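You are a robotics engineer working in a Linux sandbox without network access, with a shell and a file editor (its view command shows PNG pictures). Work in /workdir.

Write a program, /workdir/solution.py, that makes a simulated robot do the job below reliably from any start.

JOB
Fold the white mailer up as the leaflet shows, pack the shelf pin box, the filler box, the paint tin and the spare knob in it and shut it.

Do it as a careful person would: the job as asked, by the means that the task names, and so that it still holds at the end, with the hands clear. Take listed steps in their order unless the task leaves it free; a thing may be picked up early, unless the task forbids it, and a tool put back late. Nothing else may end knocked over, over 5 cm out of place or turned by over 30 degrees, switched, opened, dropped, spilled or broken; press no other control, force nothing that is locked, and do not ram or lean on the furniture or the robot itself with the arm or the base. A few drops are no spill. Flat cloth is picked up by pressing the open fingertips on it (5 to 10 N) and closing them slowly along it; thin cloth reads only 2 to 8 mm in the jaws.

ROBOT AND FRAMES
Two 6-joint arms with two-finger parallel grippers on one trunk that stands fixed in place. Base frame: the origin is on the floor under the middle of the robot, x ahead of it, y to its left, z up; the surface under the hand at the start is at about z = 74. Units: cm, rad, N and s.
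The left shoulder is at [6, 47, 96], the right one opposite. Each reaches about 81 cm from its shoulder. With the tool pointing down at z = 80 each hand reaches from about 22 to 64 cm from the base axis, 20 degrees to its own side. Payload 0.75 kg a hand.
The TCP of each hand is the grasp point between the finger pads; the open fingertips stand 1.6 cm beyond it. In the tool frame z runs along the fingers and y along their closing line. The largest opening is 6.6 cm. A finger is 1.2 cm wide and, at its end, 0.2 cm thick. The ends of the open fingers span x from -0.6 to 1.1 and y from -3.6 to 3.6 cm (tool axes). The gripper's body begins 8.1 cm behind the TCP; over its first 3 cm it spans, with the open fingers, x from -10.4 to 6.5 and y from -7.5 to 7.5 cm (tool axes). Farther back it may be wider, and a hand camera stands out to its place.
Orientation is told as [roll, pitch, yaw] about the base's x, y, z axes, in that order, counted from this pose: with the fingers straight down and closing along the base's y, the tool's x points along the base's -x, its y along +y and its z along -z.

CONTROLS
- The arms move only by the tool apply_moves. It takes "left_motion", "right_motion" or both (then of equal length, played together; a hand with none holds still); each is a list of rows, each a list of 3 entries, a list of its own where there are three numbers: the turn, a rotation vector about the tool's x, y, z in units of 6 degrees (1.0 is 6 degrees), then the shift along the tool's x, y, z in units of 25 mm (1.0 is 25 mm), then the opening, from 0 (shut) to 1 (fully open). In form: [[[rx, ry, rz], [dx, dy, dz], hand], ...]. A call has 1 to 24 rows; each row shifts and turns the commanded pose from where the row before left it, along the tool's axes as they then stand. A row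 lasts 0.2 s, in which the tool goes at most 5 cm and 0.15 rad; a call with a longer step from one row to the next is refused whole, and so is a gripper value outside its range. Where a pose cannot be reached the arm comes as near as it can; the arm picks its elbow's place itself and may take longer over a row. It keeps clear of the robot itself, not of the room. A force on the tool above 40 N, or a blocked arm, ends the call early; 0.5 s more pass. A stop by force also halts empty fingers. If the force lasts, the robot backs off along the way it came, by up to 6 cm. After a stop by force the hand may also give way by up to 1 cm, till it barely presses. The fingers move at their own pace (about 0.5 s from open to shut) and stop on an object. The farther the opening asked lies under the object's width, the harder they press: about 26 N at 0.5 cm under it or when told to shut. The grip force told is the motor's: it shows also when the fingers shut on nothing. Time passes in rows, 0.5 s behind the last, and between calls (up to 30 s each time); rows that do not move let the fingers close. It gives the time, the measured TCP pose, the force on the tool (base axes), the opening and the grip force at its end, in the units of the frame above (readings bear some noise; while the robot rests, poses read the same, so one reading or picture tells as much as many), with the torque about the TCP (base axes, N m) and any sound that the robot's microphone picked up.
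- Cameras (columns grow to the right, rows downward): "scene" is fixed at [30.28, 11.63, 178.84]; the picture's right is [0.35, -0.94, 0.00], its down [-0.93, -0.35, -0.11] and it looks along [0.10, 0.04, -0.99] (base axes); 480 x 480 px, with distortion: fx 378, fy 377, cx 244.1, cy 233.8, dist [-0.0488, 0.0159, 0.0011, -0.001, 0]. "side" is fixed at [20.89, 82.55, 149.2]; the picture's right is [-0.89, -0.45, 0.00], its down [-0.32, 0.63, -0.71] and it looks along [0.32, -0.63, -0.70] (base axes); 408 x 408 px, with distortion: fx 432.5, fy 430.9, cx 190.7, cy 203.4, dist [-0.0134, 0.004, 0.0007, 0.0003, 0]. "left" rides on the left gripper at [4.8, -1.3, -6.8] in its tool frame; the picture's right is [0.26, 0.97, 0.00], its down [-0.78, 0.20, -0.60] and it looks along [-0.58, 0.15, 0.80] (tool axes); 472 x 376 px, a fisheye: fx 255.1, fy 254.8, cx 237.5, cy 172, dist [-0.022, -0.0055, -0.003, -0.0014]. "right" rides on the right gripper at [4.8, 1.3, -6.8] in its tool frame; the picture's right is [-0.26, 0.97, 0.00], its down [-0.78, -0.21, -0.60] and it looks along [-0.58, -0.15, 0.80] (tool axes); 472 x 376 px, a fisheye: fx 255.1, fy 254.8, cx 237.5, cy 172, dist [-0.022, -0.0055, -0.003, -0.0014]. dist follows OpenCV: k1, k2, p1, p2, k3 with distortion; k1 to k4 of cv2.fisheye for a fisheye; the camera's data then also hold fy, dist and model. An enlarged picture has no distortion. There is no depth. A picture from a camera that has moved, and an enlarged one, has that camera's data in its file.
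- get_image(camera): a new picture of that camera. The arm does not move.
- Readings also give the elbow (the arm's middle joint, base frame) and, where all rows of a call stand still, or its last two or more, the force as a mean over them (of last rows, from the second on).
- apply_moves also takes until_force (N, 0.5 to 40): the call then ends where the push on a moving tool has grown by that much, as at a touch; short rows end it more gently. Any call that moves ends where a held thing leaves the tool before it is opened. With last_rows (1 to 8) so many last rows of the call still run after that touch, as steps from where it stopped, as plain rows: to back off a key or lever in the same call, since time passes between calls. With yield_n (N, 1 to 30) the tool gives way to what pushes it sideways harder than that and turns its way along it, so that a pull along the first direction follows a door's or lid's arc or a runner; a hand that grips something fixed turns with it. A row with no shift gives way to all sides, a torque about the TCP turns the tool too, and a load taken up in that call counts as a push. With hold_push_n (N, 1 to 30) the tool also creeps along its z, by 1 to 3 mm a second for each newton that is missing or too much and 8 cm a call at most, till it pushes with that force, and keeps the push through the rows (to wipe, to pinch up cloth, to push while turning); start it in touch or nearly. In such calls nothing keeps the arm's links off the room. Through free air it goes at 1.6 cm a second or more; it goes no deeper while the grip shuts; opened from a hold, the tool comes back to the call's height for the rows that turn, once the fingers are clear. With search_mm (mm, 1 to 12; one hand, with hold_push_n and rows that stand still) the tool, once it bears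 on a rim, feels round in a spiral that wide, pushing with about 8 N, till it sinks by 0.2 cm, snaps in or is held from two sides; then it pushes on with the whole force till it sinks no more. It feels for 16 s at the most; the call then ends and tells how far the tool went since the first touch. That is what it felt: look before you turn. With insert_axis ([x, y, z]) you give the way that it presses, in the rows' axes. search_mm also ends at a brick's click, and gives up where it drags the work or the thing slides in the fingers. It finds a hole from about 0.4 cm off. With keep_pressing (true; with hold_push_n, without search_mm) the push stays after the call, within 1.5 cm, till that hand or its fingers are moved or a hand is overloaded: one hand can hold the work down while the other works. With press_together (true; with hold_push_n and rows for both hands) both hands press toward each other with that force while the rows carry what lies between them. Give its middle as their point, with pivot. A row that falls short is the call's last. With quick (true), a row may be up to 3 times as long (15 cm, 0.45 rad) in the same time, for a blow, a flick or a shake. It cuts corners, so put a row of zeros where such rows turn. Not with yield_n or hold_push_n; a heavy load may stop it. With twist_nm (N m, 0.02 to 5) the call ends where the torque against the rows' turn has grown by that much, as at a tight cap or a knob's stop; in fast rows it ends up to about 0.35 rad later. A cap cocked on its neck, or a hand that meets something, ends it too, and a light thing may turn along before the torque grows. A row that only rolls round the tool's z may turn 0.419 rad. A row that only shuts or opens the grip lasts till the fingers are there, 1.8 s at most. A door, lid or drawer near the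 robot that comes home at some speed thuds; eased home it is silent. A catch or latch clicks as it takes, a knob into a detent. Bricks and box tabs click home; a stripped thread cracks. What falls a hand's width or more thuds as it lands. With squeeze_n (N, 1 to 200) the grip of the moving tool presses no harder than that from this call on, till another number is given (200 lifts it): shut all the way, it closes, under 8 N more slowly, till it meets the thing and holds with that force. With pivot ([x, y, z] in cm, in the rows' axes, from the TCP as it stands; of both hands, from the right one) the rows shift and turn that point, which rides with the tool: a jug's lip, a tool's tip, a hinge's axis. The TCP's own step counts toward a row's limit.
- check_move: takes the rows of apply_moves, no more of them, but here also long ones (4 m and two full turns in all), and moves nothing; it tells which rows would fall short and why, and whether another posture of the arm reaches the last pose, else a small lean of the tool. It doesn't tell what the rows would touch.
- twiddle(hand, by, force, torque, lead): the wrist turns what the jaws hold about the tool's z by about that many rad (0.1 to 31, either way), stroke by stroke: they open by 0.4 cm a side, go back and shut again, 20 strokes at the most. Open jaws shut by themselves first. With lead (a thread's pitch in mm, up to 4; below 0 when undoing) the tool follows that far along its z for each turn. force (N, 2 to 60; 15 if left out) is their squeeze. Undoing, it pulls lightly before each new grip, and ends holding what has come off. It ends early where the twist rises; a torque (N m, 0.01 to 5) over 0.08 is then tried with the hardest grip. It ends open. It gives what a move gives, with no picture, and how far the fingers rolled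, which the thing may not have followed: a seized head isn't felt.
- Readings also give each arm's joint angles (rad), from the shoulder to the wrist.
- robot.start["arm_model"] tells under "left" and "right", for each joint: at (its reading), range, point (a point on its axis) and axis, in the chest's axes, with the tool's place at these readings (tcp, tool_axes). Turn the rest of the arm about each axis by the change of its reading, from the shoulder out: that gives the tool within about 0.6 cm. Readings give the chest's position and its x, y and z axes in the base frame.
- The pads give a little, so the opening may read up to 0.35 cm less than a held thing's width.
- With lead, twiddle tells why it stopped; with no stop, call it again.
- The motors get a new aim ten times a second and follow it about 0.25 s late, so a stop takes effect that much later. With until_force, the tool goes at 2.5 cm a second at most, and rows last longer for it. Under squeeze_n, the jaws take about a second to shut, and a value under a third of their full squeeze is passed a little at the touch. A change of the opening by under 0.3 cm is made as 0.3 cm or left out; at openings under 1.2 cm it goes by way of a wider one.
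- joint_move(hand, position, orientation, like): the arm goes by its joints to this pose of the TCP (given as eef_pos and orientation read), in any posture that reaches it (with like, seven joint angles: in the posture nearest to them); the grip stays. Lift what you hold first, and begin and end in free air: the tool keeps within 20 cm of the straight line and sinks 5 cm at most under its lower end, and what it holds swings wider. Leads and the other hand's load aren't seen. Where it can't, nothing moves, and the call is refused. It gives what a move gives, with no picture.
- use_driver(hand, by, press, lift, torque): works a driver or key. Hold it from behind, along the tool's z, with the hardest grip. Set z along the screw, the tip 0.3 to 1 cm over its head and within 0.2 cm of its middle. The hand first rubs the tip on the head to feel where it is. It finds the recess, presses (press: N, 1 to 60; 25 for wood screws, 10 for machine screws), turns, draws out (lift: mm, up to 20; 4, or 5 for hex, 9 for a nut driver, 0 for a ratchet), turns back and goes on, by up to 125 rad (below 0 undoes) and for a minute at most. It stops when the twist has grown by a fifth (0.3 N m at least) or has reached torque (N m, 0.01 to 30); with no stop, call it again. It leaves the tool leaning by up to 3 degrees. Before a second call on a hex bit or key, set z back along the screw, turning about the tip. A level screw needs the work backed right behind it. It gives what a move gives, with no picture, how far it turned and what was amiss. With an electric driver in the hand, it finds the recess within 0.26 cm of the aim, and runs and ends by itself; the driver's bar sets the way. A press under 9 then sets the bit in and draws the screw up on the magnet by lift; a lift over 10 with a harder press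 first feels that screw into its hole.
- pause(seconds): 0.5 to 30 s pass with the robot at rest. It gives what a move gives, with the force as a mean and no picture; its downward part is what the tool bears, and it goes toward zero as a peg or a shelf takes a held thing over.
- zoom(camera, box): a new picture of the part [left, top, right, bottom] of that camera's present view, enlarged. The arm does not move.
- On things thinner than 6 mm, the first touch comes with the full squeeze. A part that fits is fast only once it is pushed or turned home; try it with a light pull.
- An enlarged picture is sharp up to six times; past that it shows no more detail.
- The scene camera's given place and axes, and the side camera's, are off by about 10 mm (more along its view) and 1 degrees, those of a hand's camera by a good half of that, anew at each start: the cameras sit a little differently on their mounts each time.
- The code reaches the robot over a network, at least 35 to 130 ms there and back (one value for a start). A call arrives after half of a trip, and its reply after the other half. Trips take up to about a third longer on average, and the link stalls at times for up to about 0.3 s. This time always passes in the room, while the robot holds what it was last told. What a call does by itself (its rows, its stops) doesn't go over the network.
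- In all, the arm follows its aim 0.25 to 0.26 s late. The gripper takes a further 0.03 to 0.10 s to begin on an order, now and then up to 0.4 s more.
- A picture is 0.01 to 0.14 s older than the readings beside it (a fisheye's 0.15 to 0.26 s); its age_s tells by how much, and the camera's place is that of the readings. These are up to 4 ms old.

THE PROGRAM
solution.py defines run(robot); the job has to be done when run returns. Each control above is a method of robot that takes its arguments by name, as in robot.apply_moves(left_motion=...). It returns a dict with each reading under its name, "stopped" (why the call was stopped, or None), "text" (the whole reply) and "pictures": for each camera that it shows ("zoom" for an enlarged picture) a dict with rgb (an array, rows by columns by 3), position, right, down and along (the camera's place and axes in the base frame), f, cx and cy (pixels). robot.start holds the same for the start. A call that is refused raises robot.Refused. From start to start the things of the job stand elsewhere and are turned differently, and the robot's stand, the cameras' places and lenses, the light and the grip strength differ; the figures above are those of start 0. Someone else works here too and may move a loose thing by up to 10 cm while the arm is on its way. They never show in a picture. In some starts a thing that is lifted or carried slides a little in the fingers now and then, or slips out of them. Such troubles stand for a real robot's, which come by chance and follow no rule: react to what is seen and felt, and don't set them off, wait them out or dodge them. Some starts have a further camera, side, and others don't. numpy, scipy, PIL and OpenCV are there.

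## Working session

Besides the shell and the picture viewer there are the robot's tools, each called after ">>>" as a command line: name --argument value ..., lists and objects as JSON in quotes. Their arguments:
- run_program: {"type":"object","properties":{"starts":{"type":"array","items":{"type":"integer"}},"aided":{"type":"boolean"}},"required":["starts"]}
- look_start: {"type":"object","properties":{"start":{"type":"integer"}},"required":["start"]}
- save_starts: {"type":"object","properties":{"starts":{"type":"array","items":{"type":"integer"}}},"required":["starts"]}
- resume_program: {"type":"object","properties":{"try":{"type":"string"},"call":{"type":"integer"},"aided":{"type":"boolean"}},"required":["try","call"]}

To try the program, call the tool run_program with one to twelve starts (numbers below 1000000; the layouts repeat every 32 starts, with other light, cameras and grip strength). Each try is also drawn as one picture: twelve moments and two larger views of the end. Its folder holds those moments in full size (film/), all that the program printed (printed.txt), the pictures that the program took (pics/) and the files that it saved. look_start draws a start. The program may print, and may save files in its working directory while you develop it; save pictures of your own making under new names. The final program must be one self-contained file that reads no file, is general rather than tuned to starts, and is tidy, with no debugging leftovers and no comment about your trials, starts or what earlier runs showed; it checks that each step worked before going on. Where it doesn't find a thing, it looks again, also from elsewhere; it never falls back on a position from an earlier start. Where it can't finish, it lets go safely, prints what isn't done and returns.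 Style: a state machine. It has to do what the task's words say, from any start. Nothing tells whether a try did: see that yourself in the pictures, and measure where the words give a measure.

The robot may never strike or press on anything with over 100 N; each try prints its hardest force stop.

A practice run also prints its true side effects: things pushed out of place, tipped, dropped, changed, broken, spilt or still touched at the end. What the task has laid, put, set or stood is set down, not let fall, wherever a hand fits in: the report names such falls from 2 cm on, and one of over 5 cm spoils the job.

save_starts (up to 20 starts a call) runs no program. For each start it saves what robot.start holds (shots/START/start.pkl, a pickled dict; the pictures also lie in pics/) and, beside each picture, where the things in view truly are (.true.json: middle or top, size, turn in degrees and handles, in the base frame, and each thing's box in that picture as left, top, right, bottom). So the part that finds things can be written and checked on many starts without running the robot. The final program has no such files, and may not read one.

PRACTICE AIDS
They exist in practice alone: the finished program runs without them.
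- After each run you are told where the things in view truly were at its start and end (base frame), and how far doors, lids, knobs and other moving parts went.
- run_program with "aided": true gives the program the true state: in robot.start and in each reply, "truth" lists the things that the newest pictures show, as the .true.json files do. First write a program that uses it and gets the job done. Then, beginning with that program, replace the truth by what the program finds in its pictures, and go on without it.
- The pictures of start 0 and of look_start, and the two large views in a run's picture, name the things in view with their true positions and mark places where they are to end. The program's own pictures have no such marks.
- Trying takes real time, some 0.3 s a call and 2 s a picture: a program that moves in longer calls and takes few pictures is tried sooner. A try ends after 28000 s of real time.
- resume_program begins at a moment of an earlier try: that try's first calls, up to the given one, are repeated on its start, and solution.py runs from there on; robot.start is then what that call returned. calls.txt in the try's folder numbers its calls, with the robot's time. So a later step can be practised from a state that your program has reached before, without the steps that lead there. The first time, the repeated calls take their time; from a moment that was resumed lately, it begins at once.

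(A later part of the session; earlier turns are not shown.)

```bash
cd /workdir && cat src/10_kin.py src/20_model.py
```

```text
"""Folds the white mailer, packs it and shuts it.

Lengths are in cm. A pose is a 4 x 4 matrix; a hand's pose is that of the point between its fingertips.
The mailer's frame lies under the middle of its floor, with x along the box and y toward the lid.
"""
import copy

import cv2
import numpy as np
from scipy.spatial.transform import Rotation

DEG = np.pi / 180
EX, EY, EZ = np.eye(3)
TABLE = 74.0


# ---------------------------------------------------------------- geometry

def unit(v):
    v = np.asarray(v, float)
    return v / (np.linalg.norm(v, axis=-1, keepdims=True) + 1e-12)


def wrap(a):
    return (a + np.pi) % (2 * np.pi) - np.pi


def rot(v):
    v = np.asarray(v, float)
    return Rotation.from_rotvec(v.reshape(-1, 3)).as_matrix().reshape(*v.shape, 3)


def rotvec(R):
    return Rotation.from_matrix(R.reshape(-1, 3, 3)).as_rotvec().reshape(R.shape[:-1])


def spin(axis, angle):
    """Turns about the x, y or z axis (0, 1, 2)."""
    R = np.zeros(np.shape(angle) + (3, 3))
    i, j = (axis + 1) % 3, (axis + 2) % 3
    R[..., axis, axis] = 1
    R[..., i, i] = R[..., j, j] = np.cos(angle)
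    R[..., j, i] = np.sin(angle)
    R[..., i, j] = -R[..., j, i]
    return R


def pose(R=np.eye(3), p=(0, 0, 0)):
    T = np.zeros(np.broadcast_shapes(np.shape(R)[:-2], np.shape(p)[:-1]) + (4, 4))
    T[..., :3, :3], T[..., :3, 3], T[..., 3, 3] = R, p, 1
    return T


def shift(x=0., y=0., z=0.):
    return pose(p=(x, y, z))


def inv(T):
    R = np.swapaxes(T[..., :3, :3], -1, -2)
    return pose(R, -(R @ T[..., :3, 3:])[..., 0])


def apply(T, points):
    return np.asarray(points, float) @ np.swapaxes(T[..., :3, :3], -1, -2) + T[..., None, :3, 3]


def about(point, turn):
    R = rot(turn)
    return pose(R, point - R @ point)


def aimed(tip, fingers, closing):
    """A hand's pose from its tip, the way its fingers point and their closing line."""
    z = unit(fingers)
    y = unit(closing - z * (z @ closing))
    return pose(np.c_[np.cross(y, z), y, z], tip)


def on_table(spot):
    """The frame of a thing at spot = (x, y, yaw)."""
    spot = np.asarray(spot, float)
    return pose(spin(2, spot[..., 2]), spot * [1, 1, 0] + TABLE * EZ)


def gap_between(A, B):
    """The shift and the turn, in the outer axes, that take pose A to pose B."""
    return np.r_[B[:3, 3] - A[:3, 3], rotvec(B[:3, :3] @ A[:3, :3].T)]


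def nudged(T, d):
    return pose(rot(d[3:]) @ T[..., :3, :3], T[..., :3, 3] + d[:3])


def between(A, B, step=1.5, turn=8 * DEG):
    """Poses on the straight way from A (left out) to B."""
    d = gap_between(A, B)
    n = int(max(np.linalg.norm(d[:3]) / step, np.linalg.norm(d[3:]) / turn)) + 1
    return [nudged(A, d * (k + 1) / n) for k in range(n)]


FLIP = pose(spin(2, np.pi))


# ---------------------------------------------------------------- the arms' kinematics

SHOULDER = {'left': np.array([6., 47., 96.]), 'right': np.array([6., -47., 96.])}
UPPER, CRANK, FORE = np.hypot(5.955, 30), np.arctan2(5.955, 30), 30.
TIP = np.array([.3, 0, 1.6])
HAND = TIP + 19.98 * EZ
DOWN = np.diag([-1., 1., -1.])
JOINT_LOW = np.array([-2.9, -1.7, .55, -2.85, -1.72, -2.9])
JOINT_HIGH = np.array([2.9, 1.17, 2.95, 2.85, 2.1, 2.9])
STRAIGHT = .3    # a wrist bent by less cannot follow a path
OPEN = 6.59


def elbow_and_wrist(side, q):
    heading = np.stack([np.cos(q[..., 0]), np.sin(q[..., 0]), 0 * q[..., 0]], -1)
    a, b = q[..., 1:2] + CRANK, q[..., 1:2] + q[..., 2:3]
    elbow = SHOULDER[side] + UPPER * (np.sin(a) * heading + np.cos(a) * EZ)
    return elbow, elbow + FORE * (np.sin(b) * heading + np.cos(b) * EZ)


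def forward(side, q):
    R = (spin(2, q[..., 0]) @ spin(1, q[..., 1] + q[..., 2]) @ spin(2, q[..., 3])
         @ spin(1, q[..., 4]) @ spin(2, q[..., 5]))
    return pose(R, elbow_and_wrist(side, q)[1] + R @ HAND)


def inverse(side, T, wrist=1):
    """The joint angles for a pose, with the wrist bent down (1) or up (-1); the arm is stretched toward one too far."""
    d = T[..., :3, 3] - T[..., :3, :3] @ HAND - SHOULDER[side]
    waist = np.arctan2(d[..., 1], d[..., 0])
    bend = np.arccos(np.clip(((d ** 2).sum(-1) - UPPER ** 2 - FORE ** 2) / (2 * UPPER * FORE), -1, 1))
    lean = (np.arctan2(np.hypot(d[..., 0], d[..., 1]), d[..., 2])
            - np.arctan2(FORE * np.sin(bend), UPPER + FORE * np.cos(bend)))
    M = np.swapaxes(spin(2, waist) @ spin(1, lean + bend), -1, -2) @ T[..., :3, :3]
    return np.stack([waist, lean - CRANK, bend + CRANK, np.arctan2(wrist * M[..., 1, 2], wrist * M[..., 0, 2]),
                     wrist * np.arccos(np.clip(M[..., 2, 2], -1, 1)),
                     np.arctan2(wrist * M[..., 2, 1], -wrist * M[..., 2, 0])], -1)


def joint_room(q):
    """How far the joints are from the ends of their useful ranges."""
    return np.minimum(np.minimum(q - JOINT_LOW, JOINT_HIGH - q).min(-1), abs(q[..., 4]) - STRAIGHT)


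def tip_jacobian(side, q):
    return (forward(side, q + 1e-5 * np.eye(6))[:, :3, 3] - forward(side, q)[:3, 3]).T / 1e-5


# ---------------------------------------------------------------- the hand's shape

def hand_boxes(side):
    """Rail, depth camera, its bracket, hand camera and wrist, as low and high corners."""
    y = (-2.6, 0) if side == 'left' else (0, 2.6)
    return np.array([[(-2.8, -7.5, -12.1), (1.7, 7.5, -9.7)], [(-10.7, -2.2, -14.6), (-5.8, 2.2, -10.9)],
                     [(-6, -2, -16), (0, 2, -12)], [(3.2, y[0], -11.1), (6.2, y[1], -8.4)],
                     [(-3.5, -3.5, -23), (3, 3.5, -12)]])


def body_distance(side, points):
    """From points in the hand's frame to the hand without its fingers."""
    nearest = np.inf
    for low, high in hand_boxes(side):
        out = np.maximum(low - points, points - high)
        nearest = np.minimum(nearest, np.linalg.norm(np.maximum(out, 0), axis=-1) + np.minimum(out.max(-1), 0))
    return nearest


def finger_distance(points, gap):
    x, y, back = points[..., 0], abs(points[..., 1]) - gap / 2, -points[..., 2]
    depth = np.clip(back, 0, 6.5)
    out = np.stack([np.maximum(x - .5 - .2 * depth, -x - .5 - .35 * depth),
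                    np.maximum(.096 * depth - y, y - .2 - .42 * depth), np.maximum(-back, back - 10)], -1)
    return np.linalg.norm(np.maximum(out, 0), axis=-1) + np.minimum(out.max(-1), 0)


def body_corners(side):
    return np.array([[box[i, 0], box[j, 1], box[k, 2]] for box in hand_boxes(side)
                     for i in (0, 1) for j in (0, 1) for k in (0, 1)])


def finger_corners(gap):
    return np.array([[x, s * (gap / 2 + y), z] for s in (1, -1)
                     for x, y, z in ((-.5, 0, 0), (.5, 0, 0), (-2.2, 2.9, -6.5), (1.5, 2.9, -6.5))])


def segment_distance(a, b, points):
    d = (b - a)[..., None, :]
    r = points - a[..., None, :]
    t = np.clip((r * d).sum(-1) / (d * d).sum(-1), 0, 1)
    return np.linalg.norm(r - t[..., None] * d, axis=-1)


# ---------------------------------------------------------------- the mailer

HALF = .15


class Panel:
    """A piece of the blank, as it lies when flat: its crease, its cut edges and its outline."""

    def __init__(self, parent, crease, out, cuts, outline=None):
        self.parent = parent
        self.crease = np.array([*crease, HALF])
        self.out = np.array([*out, 0.])
        self.axis = np.cross(self.out, EZ)
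        self.cuts = [np.array(c, float) for c in cuts]
        corners = np.vstack(self.cuts) if outline is None else np.array(outline)
        self.outline = cv2.convexHull(corners.astype(np.float32))[:, 0].astype(float)


def make_panels():
    def mirror(line, sx, sy):
        return [(sx * x, sy * y) for x, y in (line if sx * sy > 0 else line[::-1])]

    def oblong(x0, x1, y0, y1):
        return [(x0, y0), (x1, y0), (x1, y1), (x0, y1)]

    slot = [(7.97, 1.72), (7.97, 3.98), (8.43, 3.98), (8.43, 1.72), (7.97, 1.72)]
    notch = [(-1.08 * np.cos(t), -11.2 + 1.08 * np.sin(t)) for t in np.linspace(0, np.pi, 7)]
    tuck = [(7.31, 21.85), (7.27, 25.03), (6.96, 25.97), (6.12, 26.76), (5.04, 27.05)]
    ear = [(8.6, 5.77), (13.16, 5.77), (13.53, 6.14), (13.54, 9.44), (11.05, 10.86), (8.6, 11.04)]
    wing = [(7.82, 11.57), (8.7, 11.77), (9.75, 12.38), (10.75, 13.31), (11.77, 14.61), (12.66, 16),
            (12.68, 19.42), (7.82, 21.13)]
    inner = [(20.99, 1.98), (21.28, 2.07), (21.28, 3.6), (20.99, 3.69), (20.99, 4.83), (15.31, 5.12)]
    panels = {
        'floor': Panel(None, (0, 0), (1, 0), [mirror(slot, a, b) for a in (1, -1) for b in (1, -1)],
                       oblong(-8.83, 8.83, -5.4, 5.4)),
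        'front': Panel('floor', (0, -5.4), (0, -1), [[(-8.5, -11.2), *notch, (8.5, -11.2)]],
                       oblong(-8.5, 8.5, -11.2, -5.4)),
        'back': Panel('floor', (0, 5.4), (0, 1), [], oblong(-8.5, 8.5, 5.4, 11.2)),
        'lid': Panel('back', (0, 11.2), (0, 1), [], oblong(-7.75, 7.75, 11.2, 21.7)),
        'tuck': Panel('lid', (0, 21.7), (0, 1), [tuck + mirror(tuck, -1, 1)])}
    for s, n in ((1, 'R'), (-1, 'L')):
        panels['front ear ' + n] = Panel('front', (s * 8.49, -8), (s, 0), [mirror(ear, s, -1)])
        panels['back ear ' + n] = Panel('back', (s * 8.49, 8), (s, 0), [mirror(ear, s, 1)])
        panels['wing ' + n] = Panel('lid', (s * 7.75, 16), (s, 0), [mirror(wing, s, 1)])
        panels['outer ' + n] = Panel('floor', (s * 8.83, 0), (s, 0),
                                     [mirror([(14.64, 5.55), (8.83, 5.55)], s, b) for b in (1, -1)])
        panels['top ' + n] = Panel('outer ' + n, (s * 14.64, 0), (s, 0), [], oblong(s * 14.64, s * 15.31, -5.15, 5.15))
        panels['inner ' + n] = Panel('top ' + n, (s * 15.31, 0), (s, 0), [mirror(mirror(inner, 1, -1) + inner, s, 1)])
    return panels


PANELS = make_panels()
NAMES = list(PANELS)
INDEX = {name: i for i, name in enumerate(NAMES)}
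SIGN = {'R': 1, 'L': -1}


def carried_by(name):
    """Which panels turn along when this one's crease is folded."""
    def hangs(n):
        return n == name or n is not None and hangs(PANELS[n].parent)
    return np.array([hangs(n) for n in NAMES])


CARRIED = np.array([carried_by(name) for name in NAMES])


def placed(angles):
    """Each panel's move from the flat blank into the mailer's frame; angles in degrees by name."""
    moves = [np.eye(4)]
    for name in NAMES[1:]:
        p = PANELS[name]
        moves.append(moves[INDEX[p.parent]] @ about(p.crease, p.axis * angles.get(name, 0.) * DEG))
    return np.array(moves)


def moved(moves, points, owner):
    return np.einsum('nij,nj->ni', moves[owner, :3, :3], points) + moves[owner, :3, 3]


def within(outline, xy, margin=0.):
    edge = unit(np.roll(outline, -1, 0) - outline)
    return (edge[:, 0] * (xy[:, None, 1] - outline[:, 1]) - edge[:, 1] * (xy[:, None, 0] - outline[:, 0]) >= margin).all(1)


def along_lines(lines, step):
    """Points on lines of the flat blank, with the outward normals there."""
    points, normals = [], []
    for line in lines:
        for a, b in zip(line[:-1], line[1:]):
            length = np.linalg.norm(b - a)
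            if length > .4:
                n = max(1, int(length / step))
                points += [[*(a + (k + .5) / n * (b - a)), HALF] for k in range(n)]
                normals += [[(b - a)[1] / length, (a - b)[0] / length, 0]] * n
    return np.reshape(points, (-1, 3)), np.reshape(normals, (-1, 3))


def card_points(step):
    """Points all over the card, and the panel of each."""
    grid = np.stack(np.meshgrid(np.arange(-21, 21.1, step), np.arange(-11, 27, step)), -1).reshape(-1, 2)
    parts = [np.vstack([np.insert(grid[within(p.outline, grid, .3)], 2, HALF, 1), np.insert(p.outline, 2, HALF, 1),
                        along_lines([np.vstack([p.outline, p.outline[:1]])], step * .7)[0]]) for p in PANELS.values()]
    return np.vstack(parts), np.repeat(np.arange(len(parts)), [len(p) for p in parts])


CARD, CARD_OWNER = card_points(1.5)


def card(angles):
    return moved(placed(angles), CARD, CARD_OWNER)


def faces(angles):
    return [apply(move, np.insert(panel.outline, 2, HALF, 1)) for move, panel in zip(placed(angles), PANELS.values())]


def on_panel(name, tip, toward_wrist):
    """The hand's pose, on the flat blank, for a pinch of that panel by its faces."""
    return aimed([*tip, HALF], -np.array([*toward_wrist, 0.]), EZ)


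def sprung_back(angle):
    """Where a crease comes to rest after it was held at this angle."""
    return max(0., min(angle - 16, .59 * angle))
```

```bash
cd /workdir && cat src/30_vision.py src/40_arm.py
```

```text
# ---------------------------------------------------------------- pictures

def lens(picture, points):
    """The pixels of points given in the camera's axes."""
    x, y, z = np.moveaxis(points, -1, 0)
    model, k = picture.get('model'), picture.get('dist')
    if model == 'fisheye':
        r = np.hypot(x, y) + 1e-9
        t = np.minimum(np.arctan2(r, z), 1.45)
        scale = t * np.polyval([k[3], k[2], k[1], k[0], 1], t * t) / r
        u, v = x * scale, y * scale
    else:
        u, v = x / np.maximum(z, 1e-3), y / np.maximum(z, 1e-3)
        if k is not None:
            r2 = np.minimum(u * u + v * v, 2)
            scale = np.polyval([k[4], k[1], k[0], 1], r2)
            u, v = (u * scale + 2 * k[2] * u * v + k[3] * (r2 + 2 * u * u),
                    v * scale + k[2] * (r2 + 2 * v * v) + 2 * k[3] * u * v)
    return np.stack([picture['cx'] + picture['f'] * u, picture['cy'] + picture.get('fy', picture['f']) * v], -1)


def camera_pose(data):
    u, _, vt = np.linalg.svd(np.c_[data['right'], data['down'], data['along']])
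    return pose(u @ vt, data['position'])


def project(picture, camera, points):
    return lens(picture, (points - camera[:3, 3]) @ camera[:3, :3])


def sample(image, pixels):
    flat = pixels.reshape(-1, 2).astype(np.float32)
    padded = np.vstack([flat, np.zeros((512 - len(flat) % 512, 2), np.float32)]).reshape(-1, 512, 2)
    values = cv2.remap(image, padded, None, cv2.INTER_LINEAR, borderMode=cv2.BORDER_REPLICATE)
    return values.reshape(-1, *image.shape[2:])[:len(flat)].reshape(*pixels.shape[:-1], *image.shape[2:])


def disc(size):
    return cv2.getStructuringElement(cv2.MORPH_ELLIPSE, (size, size))


def clear_of_robot(rgb):
    """1 where the picture shows neither the black robot nor its own border."""
    bright = rgb.max(2)
    dark = (bright < .3 * np.percentile(bright, 90)).astype(np.uint8)
    clear = 1 - cv2.dilate(cv2.morphologyEx(dark, cv2.MORPH_OPEN, disc(11)), disc(9))
    clear[:3] = clear[-3:] = clear[:, :3] = clear[:, -3:] = 0
    return clear.astype(np.float32)


def across(pixels, along, outward):
    """Unit normals of lines in the picture, pointing to the outward side."""
    n = unit((along - pixels)[:, ::-1] * [1, -1])
    return n * np.where(((outward - pixels) * n).sum(1) < 0, -1, 1)[:, None]


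def brightness_falls(image, clear, pixels, normals, reach):
    """The best fall in brightness along each normal: its offset in pixels and its strength."""
    s = np.arange(-reach - 1.5, reach + 1.6, .5)
    line = pixels[:, None] + s[:, None] * normals[:, None]
    values = sample(image, line)
    fall, s = values[:, :-4] - values[:, 4:], s[2:-2]
    strength = fall / (values[:, :-4] + 12) * (sample(clear, line[:, 2:-2]) > .99)
    peak = (fall[:, 1:-1] >= fall[:, :-2]) & (fall[:, 1:-1] > fall[:, 2:])
    score = np.where(peak, np.minimum(strength[:, 1:-1], .35) * np.exp(-.5 * (s[1:-1] / reach) ** 2), 0)
    i, row = score.argmax(1) + 1, np.arange(len(pixels))
    a, b, c = fall[row, i - 1], fall[row, i], fall[row, i + 1]
    return s[i] + .25 * np.clip((a - c) / (a - 2 * b + c - 1e-6), -1, 1), np.where(score.max(1) > 0, strength[row, i], 0)


def robust_step(J, misfit, weight, scale, z):
    """A step of robust least squares for values z with a unit prior; gives the new z and its covariance."""
    step = np.zeros(len(z))
    for _ in range(3):
        w = weight / (1 + ((misfit - J @ step) / scale) ** 2) ** 2 / scale ** 2
        H = (J.T * w) @ J + np.eye(len(z))
        step = np.linalg.solve(H, (J.T * w) @ misfit - z)
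    return z + step, np.linalg.inv(H)


def find_mount(picture, side, gap):
    """A hand camera's pose in its hand's frame, from the outline of the open fingers."""
    s = 1 if side == 'left' else -1
    nominal = camera_pose(dict(position=np.array([4.8, -1.3 * s, -6.8]) - TIP, right=[.26 * s, .97, 0],
                               down=[-.78, .205 * s, -.6], along=[-.58, .15 * s, .8]))
    lines = [((-.34, 0, 0), (.34, 0, 0), (0, -1, 0)), ((-.557, .019, -.2), (-2.593, .576, -6), (-1, -1, 0)),
             ((.571, .382, -.4), (1.243, 1.714, -3.6), (1, 0, .3))]
    points, along, outward = (np.vstack(part) for part in zip(*[
        (np.linspace(a, b, 12) * [1, y, 1] + [0, y * gap / 2, 0], np.tile(np.subtract(b, a) * [1, y, 1], (12, 1)),
         np.tile(np.multiply(n, [1, y, 1]), (12, 1))) for y in (1, -1) for a, b, n in lines]))
    image = picture['rgb'].max(2).astype(np.float32)
    spread = np.r_[[.6] * 3, [.6 * DEG] * 3]

    def see(z, where=points):
        return project(picture, nudged(nominal, z * spread), where)

    z = np.zeros(6)
    normals = -across(see(z), see(z, points + .01 * along), see(z, points + .01 * outward))
    grid = np.stack(np.meshgrid(*[np.arange(-1.8, 1.81, .2)] * 3), -1).reshape(-1, 3)
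    pixels = project(picture, nominal, points - grid[:, None])
    level = np.log(cv2.GaussianBlur(image, (0, 0), 1.5) + 15)
    contrast = np.minimum(sample(level, pixels - 4 * normals) - sample(level, pixels + 4 * normals), .8)
    z[:3] = grid[contrast.sum(1).argmax()] / spread[:3]
    for reach in (8, 8, 5, 5, 3, 3):
        pixels = see(z)
        offset, strength = brightness_falls(image, np.ones_like(image), pixels, normals, reach)
        J = np.stack([((see(z + e) - pixels) * normals).sum(1) / .01 for e in .01 * np.eye(6)], 1)
        z, _ = robust_step(J, offset, strength > .2, max(.6, reach / 2 - 1), z)
    return nudged(nominal, z * spread)


# ---------------------------------------------------------------- the mailer in a picture

def edge_points():
    parts = [along_lines(p.cuts, .35) for p in PANELS.values()]
    return (np.vstack([p[0] for p in parts]), np.vstack([p[1] for p in parts]),
            np.repeat(np.arange(len(parts)), [len(p[0]) for p in parts]))


EDGE, EDGE_NORMAL, EDGE_OWNER = edge_points()


def ray_hits(moves, eye, points):
    """Where along the rays from the eye (0) through the points (1) each panel is met; inf where it is not."""
    hits = np.full((len(NAMES), len(points)), np.inf)
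    for i, panel in enumerate(PANELS.values()):
        R, p = moves[i, :3, :3], moves[i, :3, 3]
        start, ray = (eye - p) @ R, (points - eye) @ R
        for z in (0, 2 * HALF):
            t = (z - start[2]) / (ray[:, 2] + 1e-12)
            met = within(panel.outline, start[:2] + t[:, None] * ray[:, :2]) & (t > 0)
            hits[i] = np.where(met, np.minimum(hits[i], t), hits[i])
    return hits


class EdgeFit:
    """Fits the mailer's cut edges to a picture.

    Its values z, each with a unit prior, are the mailer's slide and turn on the table,
    the camera's shift and its turn about a pivot, and the creases' angles.
    """

    def __init__(self, picture, camera, pivot, angles, spread):
        self.picture, self.camera, self.pivot, self.angles, self.spread = picture, camera, pivot, angles, spread
        self.image = cv2.GaussianBlur(picture['rgb'][..., 2].astype(np.float32), (0, 0), .6)
        self.level = np.log(cv2.GaussianBlur(self.image, (0, 0), 2.5) + 15)
        self.clear = clear_of_robot(picture['rgb'])

    def state(self, z):
        """The move that corrects the camera's pose in the mailer's frame, and the angles."""
        x = z * self.spread
        move = pose(spin(2, x[2]), [x[0], x[1], 0]) @ pose(p=x[3:6]) @ about(self.pivot, x[6:9])
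        return move, {name: self.angles[name] + d / DEG for name, d in zip(NAMES[1:], x[9:])}

    def view(self, z):
        """The edge points in sight: their pixels, normals, weights, and how the pixels move with z."""
        move, angles = self.state(z)
        camera, moves = move @ self.camera, placed(angles)
        eye, up = camera[:3, 3], moves[EDGE_OWNER, :3, 2]
        points = moved(moves, EDGE, EDGE_OWNER)
        facing = (unit(eye - points) * up).sum(1)
        points += up * HALF * np.sign(facing)[:, None]
        hits = ray_hits(moves, eye, points)
        hits[EDGE_OWNER, np.arange(len(points))] = np.inf
        pixels = project(self.picture, camera, points)
        seen = (hits.min(0) > .995) & (abs(facing) > .12) & (sample(self.clear, pixels) > .99)
        seen &= unit(points - eye) @ camera[:3, 2] > .15
        points, pixels, owner = points[seen], pixels[seen], EDGE_OWNER[seen]
        slope = np.stack([project(self.picture, camera, points + .01 * e) - pixels for e in np.eye(3)], -1) / .01
        outward = np.einsum('nij,nj->ni', moves[owner, :3, :3], EDGE_NORMAL[seen])
        along = np.einsum('nij,nj->ni', slope, np.cross(up[seen], outward))
        normals = across(pixels, pixels + along, pixels + np.einsum('nij,nj->ni', slope, outward))
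        pivot = apply(move, [self.pivot])[0]
        flow = [0 * points - EX, 0 * points - EY, np.cross(points, EZ)]
        flow += [0 * points - move[:3, i] for i in range(3)] + [np.cross(points - pivot, move[:3, i]) for i in range(3)]
        for i, panel in enumerate(PANELS.values()):
            if i:
                arm = points - apply(moves[i], [panel.crease])
                flow.append(np.cross(moves[i, :3, :3] @ panel.axis, arm) * CARRIED[i, owner, None])
        J = np.einsum('nij,knj->nik', slope, np.array(flow)) * self.spread
        return pixels, normals, np.clip(np.linalg.norm(along, axis=1) * .35 / 4, 0, 1), J

    def guesses(self, z0):
        """The best of many random values around z0, judged by the contrast across the edges."""
        pixels, normals, weight, J = self.view(z0)
        if len(pixels) < 20:
            return []
        every = slice(None, None, len(pixels) // 250 + 1)
        pixels, normals, weight, J = pixels[every], normals[every], weight[every] * every.step, J[every]
        rng = np.random.default_rng(0)
        Z = rng.normal(size=(3000, len(z0))) * 1.2 - z0
        for k in range(4):
            at = pixels + np.moveaxis(J @ Z.T, -1, 0)
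            contrast = np.clip(sample(self.level, at - 4 * normals) - sample(self.level, at + 4 * normals), 0, .6)
            score = contrast * sample(self.clear, at) @ weight - .15 * ((Z + z0) ** 2).sum(1)
            best = Z[np.argsort(-score)[:25]]
            Z = np.vstack([best, np.repeat(best, 40, 0) + rng.normal(size=(1000, len(z0))) * .4 / (k + 1)])
        return [z0 + best[i] for i in (0, 10, 24)]

    def refine(self, z):
        for reach in (12, 8, 5, 5, 3, 3, 2, 2):
            pixels, normals, weight, J = self.view(z)
            if len(pixels) < 20:
                return None
            offset, strength = brightness_falls(self.image, self.clear, pixels, normals, reach)
            found = weight * np.clip((strength - .06) / .12, 0, 1)
            z, covariance = robust_step(np.einsum('ni,nik->nk', normals, J), offset, found / 4, max(.7, reach / 2.5), z)
        good = found * np.exp(-offset ** 2)
        return dict(z=z, covariance=covariance * np.outer(self.spread, self.spread), pixels=pixels, good=good,
                    share=good.sum() / weight.sum(), score=good.sum() - .3 * weight.sum() - .5 * z @ z)

    def solve(self):
        start = np.zeros(len(self.spread))
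        fits = [fit for fit in map(self.refine, [start] + self.guesses(start)) if fit]
        return max(fits, key=lambda fit: fit['score'], default=None)


# ---------------------------------------------------------------- driving an arm

STIFFNESS = np.array([43, 265, 227, 10.4, 37, 10.4])
BACKLASH = -np.array([.15, .07, .15, .3, .17, .38]) * DEG


class Trouble(Exception):
    """A step went wrong in a way that calls for letting go and looking again."""


def servo_lag(q, heading):
    """How far the joints rest from their command, by weight and by friction against their last heading."""
    hand = (spin(1, q[1] + q[2]) @ spin(2, q[3]) @ spin(1, q[4]))[0, 2]
    elbow = np.sin(q[1] + q[2]) + .35 * hand
    shoulder = elbow + 1.3 * np.sin(q[1] + CRANK)
    weight = np.array([0, 11.5 * shoulder, 16 * elbow - 4.5, 0, 4 * hand, 0])
    return 1e-3 * (weight - heading * np.array([5.2, 2 + 5.7 * shoulder, 6.5, 2, 1, 4]))


class Arm:
    """Moves one arm by joint aims, leading the command by what the soft joints lag."""

    def __init__(self, robot, side):
        self.robot, self.side = robot, side
        self.offset = np.zeros(6)    # the joints' true angles less their readings
        self.trim = np.zeros(6)      # what the last picture showed beyond that
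        self.bias = np.zeros(6)      # the lag that the model misses
        self.heading = np.zeros(6)
        self.push = 0.               # downward force, in N
        self.leaning = False         # keeps the big joints' friction lead as it is
        self.seen = False
        self.read(robot.start)
        self.grip = min(self.gap, OPEN)
        self.mount = None

    def read(self, reply):
        R = Rotation.from_euler('xyz', reply[self.side + '_orientation']).as_matrix() @ DOWN
        self.reading = pose(R, reply[self.side + '_eef_pos'] + R @ TIP)
        self.wrist = 1 if reply[self.side + '_joint angles'][5] > 0 else -1
        self.q = inverse(self.side, self.reading, self.wrist)
        self.gap = reply[self.side + '_opening']
        self.force = np.array(reply[self.side + '_wrist_force'])

    def swing(self, q):
        """Goes by the joints, which also gives the arm a known command."""
        T = forward(self.side, q)
        angles = Rotation.from_matrix(T[:3, :3] @ DOWN).as_euler('xyz')
        self.read(self.robot.joint_move(hand=self.side, position=apply(T, [-TIP])[0].tolist(),
                                        orientation=angles.tolist(), like=np.insert(q, 2, 0).tolist()))
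        self.command, self.aim, self.heading, self.bias = T, self.q.copy(), np.zeros(6), np.zeros(6)

    def resync(self):
        self.swing(inverse(self.side, shift(z=1) @ self.reading, self.wrist))

    def cross(self, q, gap):
        """Goes to joint angles through free air, swinging where the wrist passes its straight position."""
        if q[4] * self.aim[4] < 0:
            near, far = (self.aim + (q - self.aim) * np.clip((s * STRAIGHT * self.wrist - self.aim[4]) / (q[4] - self.aim[4]), 0, 1)
                         for s in (1, -1))
            self.follow([near], gap, speed=4.5, turn=.14)
            self.swing(far)
        self.follow([q], gap, speed=4.5, turn=.14)

    def links(self):
        return self.q + BACKLASH * self.heading

    def pose(self):
        """Where the hand truly is, as well as is known."""
        return nudged(forward(self.side, self.links() + self.offset), self.trim)

    def aimed_pose(self):
        return nudged(forward(self.side, self.aim + self.offset), self.trim)

    def aim_for(self, T, wrist=None):
        return inverse(self.side, nudged(T, -self.trim), wrist or self.wrist) - self.offset

    def learn_lag(self):
        self.bias += wrap(self.links() - self.aim)

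    def commanded(self, q, last):
        step = q - last
        step[:3] *= not self.leaning
        self.heading = np.clip(self.heading + step / .001, -1, 1)
        lead = -BACKLASH * self.heading - servo_lag(q, self.heading) - self.bias
        return forward(self.side, q + lead - tip_jacobian(self.side, q)[2] * self.push / 100 / STIFFNESS)

    def follow(self, aims, gaps=None, push=None, speed=2., turn=.1, **options):
        """Goes through joint aims, at most speed (cm) and turn (rad) a row, with these jaw gaps and pushes."""
        gaps = np.broadcast_to(self.grip if gaps is None else gaps, len(aims))
        pushes = np.broadcast_to(self.push if push is None else push, len(aims))
        rows = []
        for q, gap, self.push in zip(aims, gaps, pushes):
            if joint_room(q) < -.17:
                raise Trouble('a pose is out of reach')
            q0, gap0 = self.aim, self.grip
            way = forward(self.side, np.linspace(q0, q, 9))
            steps = np.array([gap_between(a, b) for a, b in zip(way, way[1:])])
            n = int(8 * max(np.linalg.norm(steps[:, :3], axis=1).max() / speed,
                            np.linalg.norm(steps[:, 3:], axis=1).max() / turn)) + 1
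            for f in (np.arange(n) + 1) / n:
                target = self.commanded(q0 + f * (q - q0), self.aim)
                self.aim, self.grip = q0 + f * (q - q0), gap0 + f * (gap - gap0)
                for T in between(self.command, target, 4.6, .145):
                    step = shift(*TIP) @ inv(self.command) @ T @ shift(*-TIP)
                    rows.append([(rotvec(step[:3, :3]) / (6 * DEG)).tolist(), (step[:3, 3] / 2.5).tolist(),
                                 float(np.clip(self.grip / OPEN, 0, 1))])
                    self.command = T
        for i in range(0, len(rows), 24):
            reply = self.robot.apply_moves(**{self.side + '_motion': rows[i:i + 24]}, **options)
            self.read(reply)
            if reply['stopped']:
                self.push, self.leaning = 0., False
                self.command, self.aim = self.reading, self.links()
                raise Trouble(reply['stopped'])

    def trace(self, poses, gaps=None, **options):
        """Goes through poses in the base frame."""
        self.follow(self.aim_for(np.array(poses)), gaps, **options)

    def line(self, T, gap=None, **options):
        way = between(self.aimed_pose(), T, options.get('speed', 2.) * .95, options.get('turn', .1) * .95)
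        self.trace(way, np.linspace(self.grip, self.grip if gap is None else gap, len(way) + 1)[1:], **options)

    def jaws(self, gap, squeeze=200, rows=3):
        self.follow([self.aim] * rows, gap, squeeze_n=squeeze)

    def wait(self, seconds):
        self.read(self.robot.pause(seconds=seconds))

    def picture(self):
        return self.robot.get_image(camera=self.side)['pictures'][self.side]

    def outline(self):
        """Points on the arm and the hand, for the other arm to keep clear of."""
        elbow, wrist = elbow_and_wrist(self.side, self.q)
        corners = np.vstack([body_corners(self.side), finger_corners(self.gap)])
        spine = np.vstack([np.linspace(SHOULDER[self.side], elbow, 8), np.linspace(elbow, wrist, 10)])
        return np.vstack([apply(self.pose(), corners), *(spine + 4 * e for e in np.vstack([np.eye(3), -np.eye(3)]))])


# ---------------------------------------------------------------- keeping track of the mailer

class Tracker:
    """Estimates the mailer's place and folds, and the arms' joint offsets, from the hand cameras."""

    def __init__(self, arms):
        self.arms = arms
        self.x = np.zeros(16)    # the mailer's x, y, yaw and height, then each arm's offsets
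        self.P = np.diag(np.r_[1, 1, 1, .2, np.tile(np.array([.6, .6, .8, 1.5, 1.5, 1.5]) * DEG, 2)] ** 2)
        self.angles = dict.fromkeys(NAMES[1:], 0.)
        self.doubt = dict.fromkeys(NAMES[1:], .3)
        self.slide = np.zeros(3)

    @property
    def spot(self):
        return self.x[:3]

    @property
    def frame(self):
        return shift(z=self.x[3]) @ on_table(self.x[:3])

    def disturb(self, cm, degrees, spot=None):
        """The mailer may have slid and turned by about this much."""
        if spot is not None:
            self.x[:3] = spot
        self.slide = np.hypot(self.slide, [cm, cm, degrees * DEG])

    def expect(self, angles, doubt):
        for name, angle in angles.items():
            self.angles[name], self.doubt[name] = angle, doubt

    def hand(self, arm):
        return inv(self.frame) @ arm.pose()

    def fit(self, arm, picture):
        hand = self.hand(arm)
        loose = np.r_[[.5] * 3, [1.3 * DEG] * 3] * (1 if arm.seen else 2)
        spread = np.r_[self.slide + 1e-3, loose, np.array(list(self.doubt.values())) * DEG]
        fitter = EdgeFit(picture, hand @ arm.mount, hand[:3, 3], self.angles, spread)
        return fitter, fitter.solve()

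    def look(self, arm, wide=False):
        """Takes a picture with this hand and, if the mailer is recognised in it, updates everything."""
        picture = arm.picture()
        if wide:
            view = TopView(picture, arm.pose() @ arm.mount)
            spot, score = view.find(view.white, faces(self.angles), self.spot, 9, self.spot[2] + np.arange(-15, 16, 3) * DEG)
            if score > .25:
                self.x[:3], self.slide = spot, np.array([1, 1, 3 * DEG])
        fitter, fit = self.fit(arm, picture)
        if fit is None or fit['share'] < .55 or fit['good'].sum() < 25:
            return False
        move, self.angles = fitter.state(fit['z'])
        sd = np.sqrt(np.diag(fit['covariance'])[9:]) / DEG
        self.doubt = {name: max(1.5 * s, .3 + .01 * self.angles[name]) if s < .5 * self.doubt[name] else self.doubt[name]
                      for name, s in zip(NAMES[1:], sd)}
        hand = self.hand(arm)
        A = np.c_[np.array([[1, 0, 0, 0, 0, 0], [0, 1, 0, 0, 0, 0], [-hand[1, 3], hand[0, 3], 0, 0, 0, 1]]).T, np.eye(6)]
        self.update(arm, move @ hand, A @ fit['covariance'][:9, :9] @ A.T)
        return True

    def update(self, arm, hand, noise):
        own = slice(4, 10) if arm.side == 'left' else slice(10, 16)

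        def predicted(x):
            return inv(shift(z=x[3]) @ on_table(x[:3])) @ forward(arm.side, arm.links() + x[own])

        self.P[:3, :3] += np.diag(self.slide ** 2)
        now = predicted(self.x)
        H = np.stack([gap_between(now, predicted(self.x + e)) / 1e-5 for e in 1e-5 * np.eye(16)], 1)
        S = H @ self.P @ H.T + noise + np.diag(np.r_[[.2] * 3, [.5 * DEG] * 3] ** 2)
        gain = self.P @ H.T @ np.linalg.inv(S)
        self.x += gain @ gap_between(now, hand)
        self.P -= gain @ H @ self.P
        self.slide = np.zeros(3)
        self.arms['left'].offset, self.arms['right'].offset = self.x[4:10].copy(), self.x[10:].copy()
        arm.trim = gap_between(forward(arm.side, arm.links() + arm.offset), self.frame @ hand)
        arm.seen = True
```

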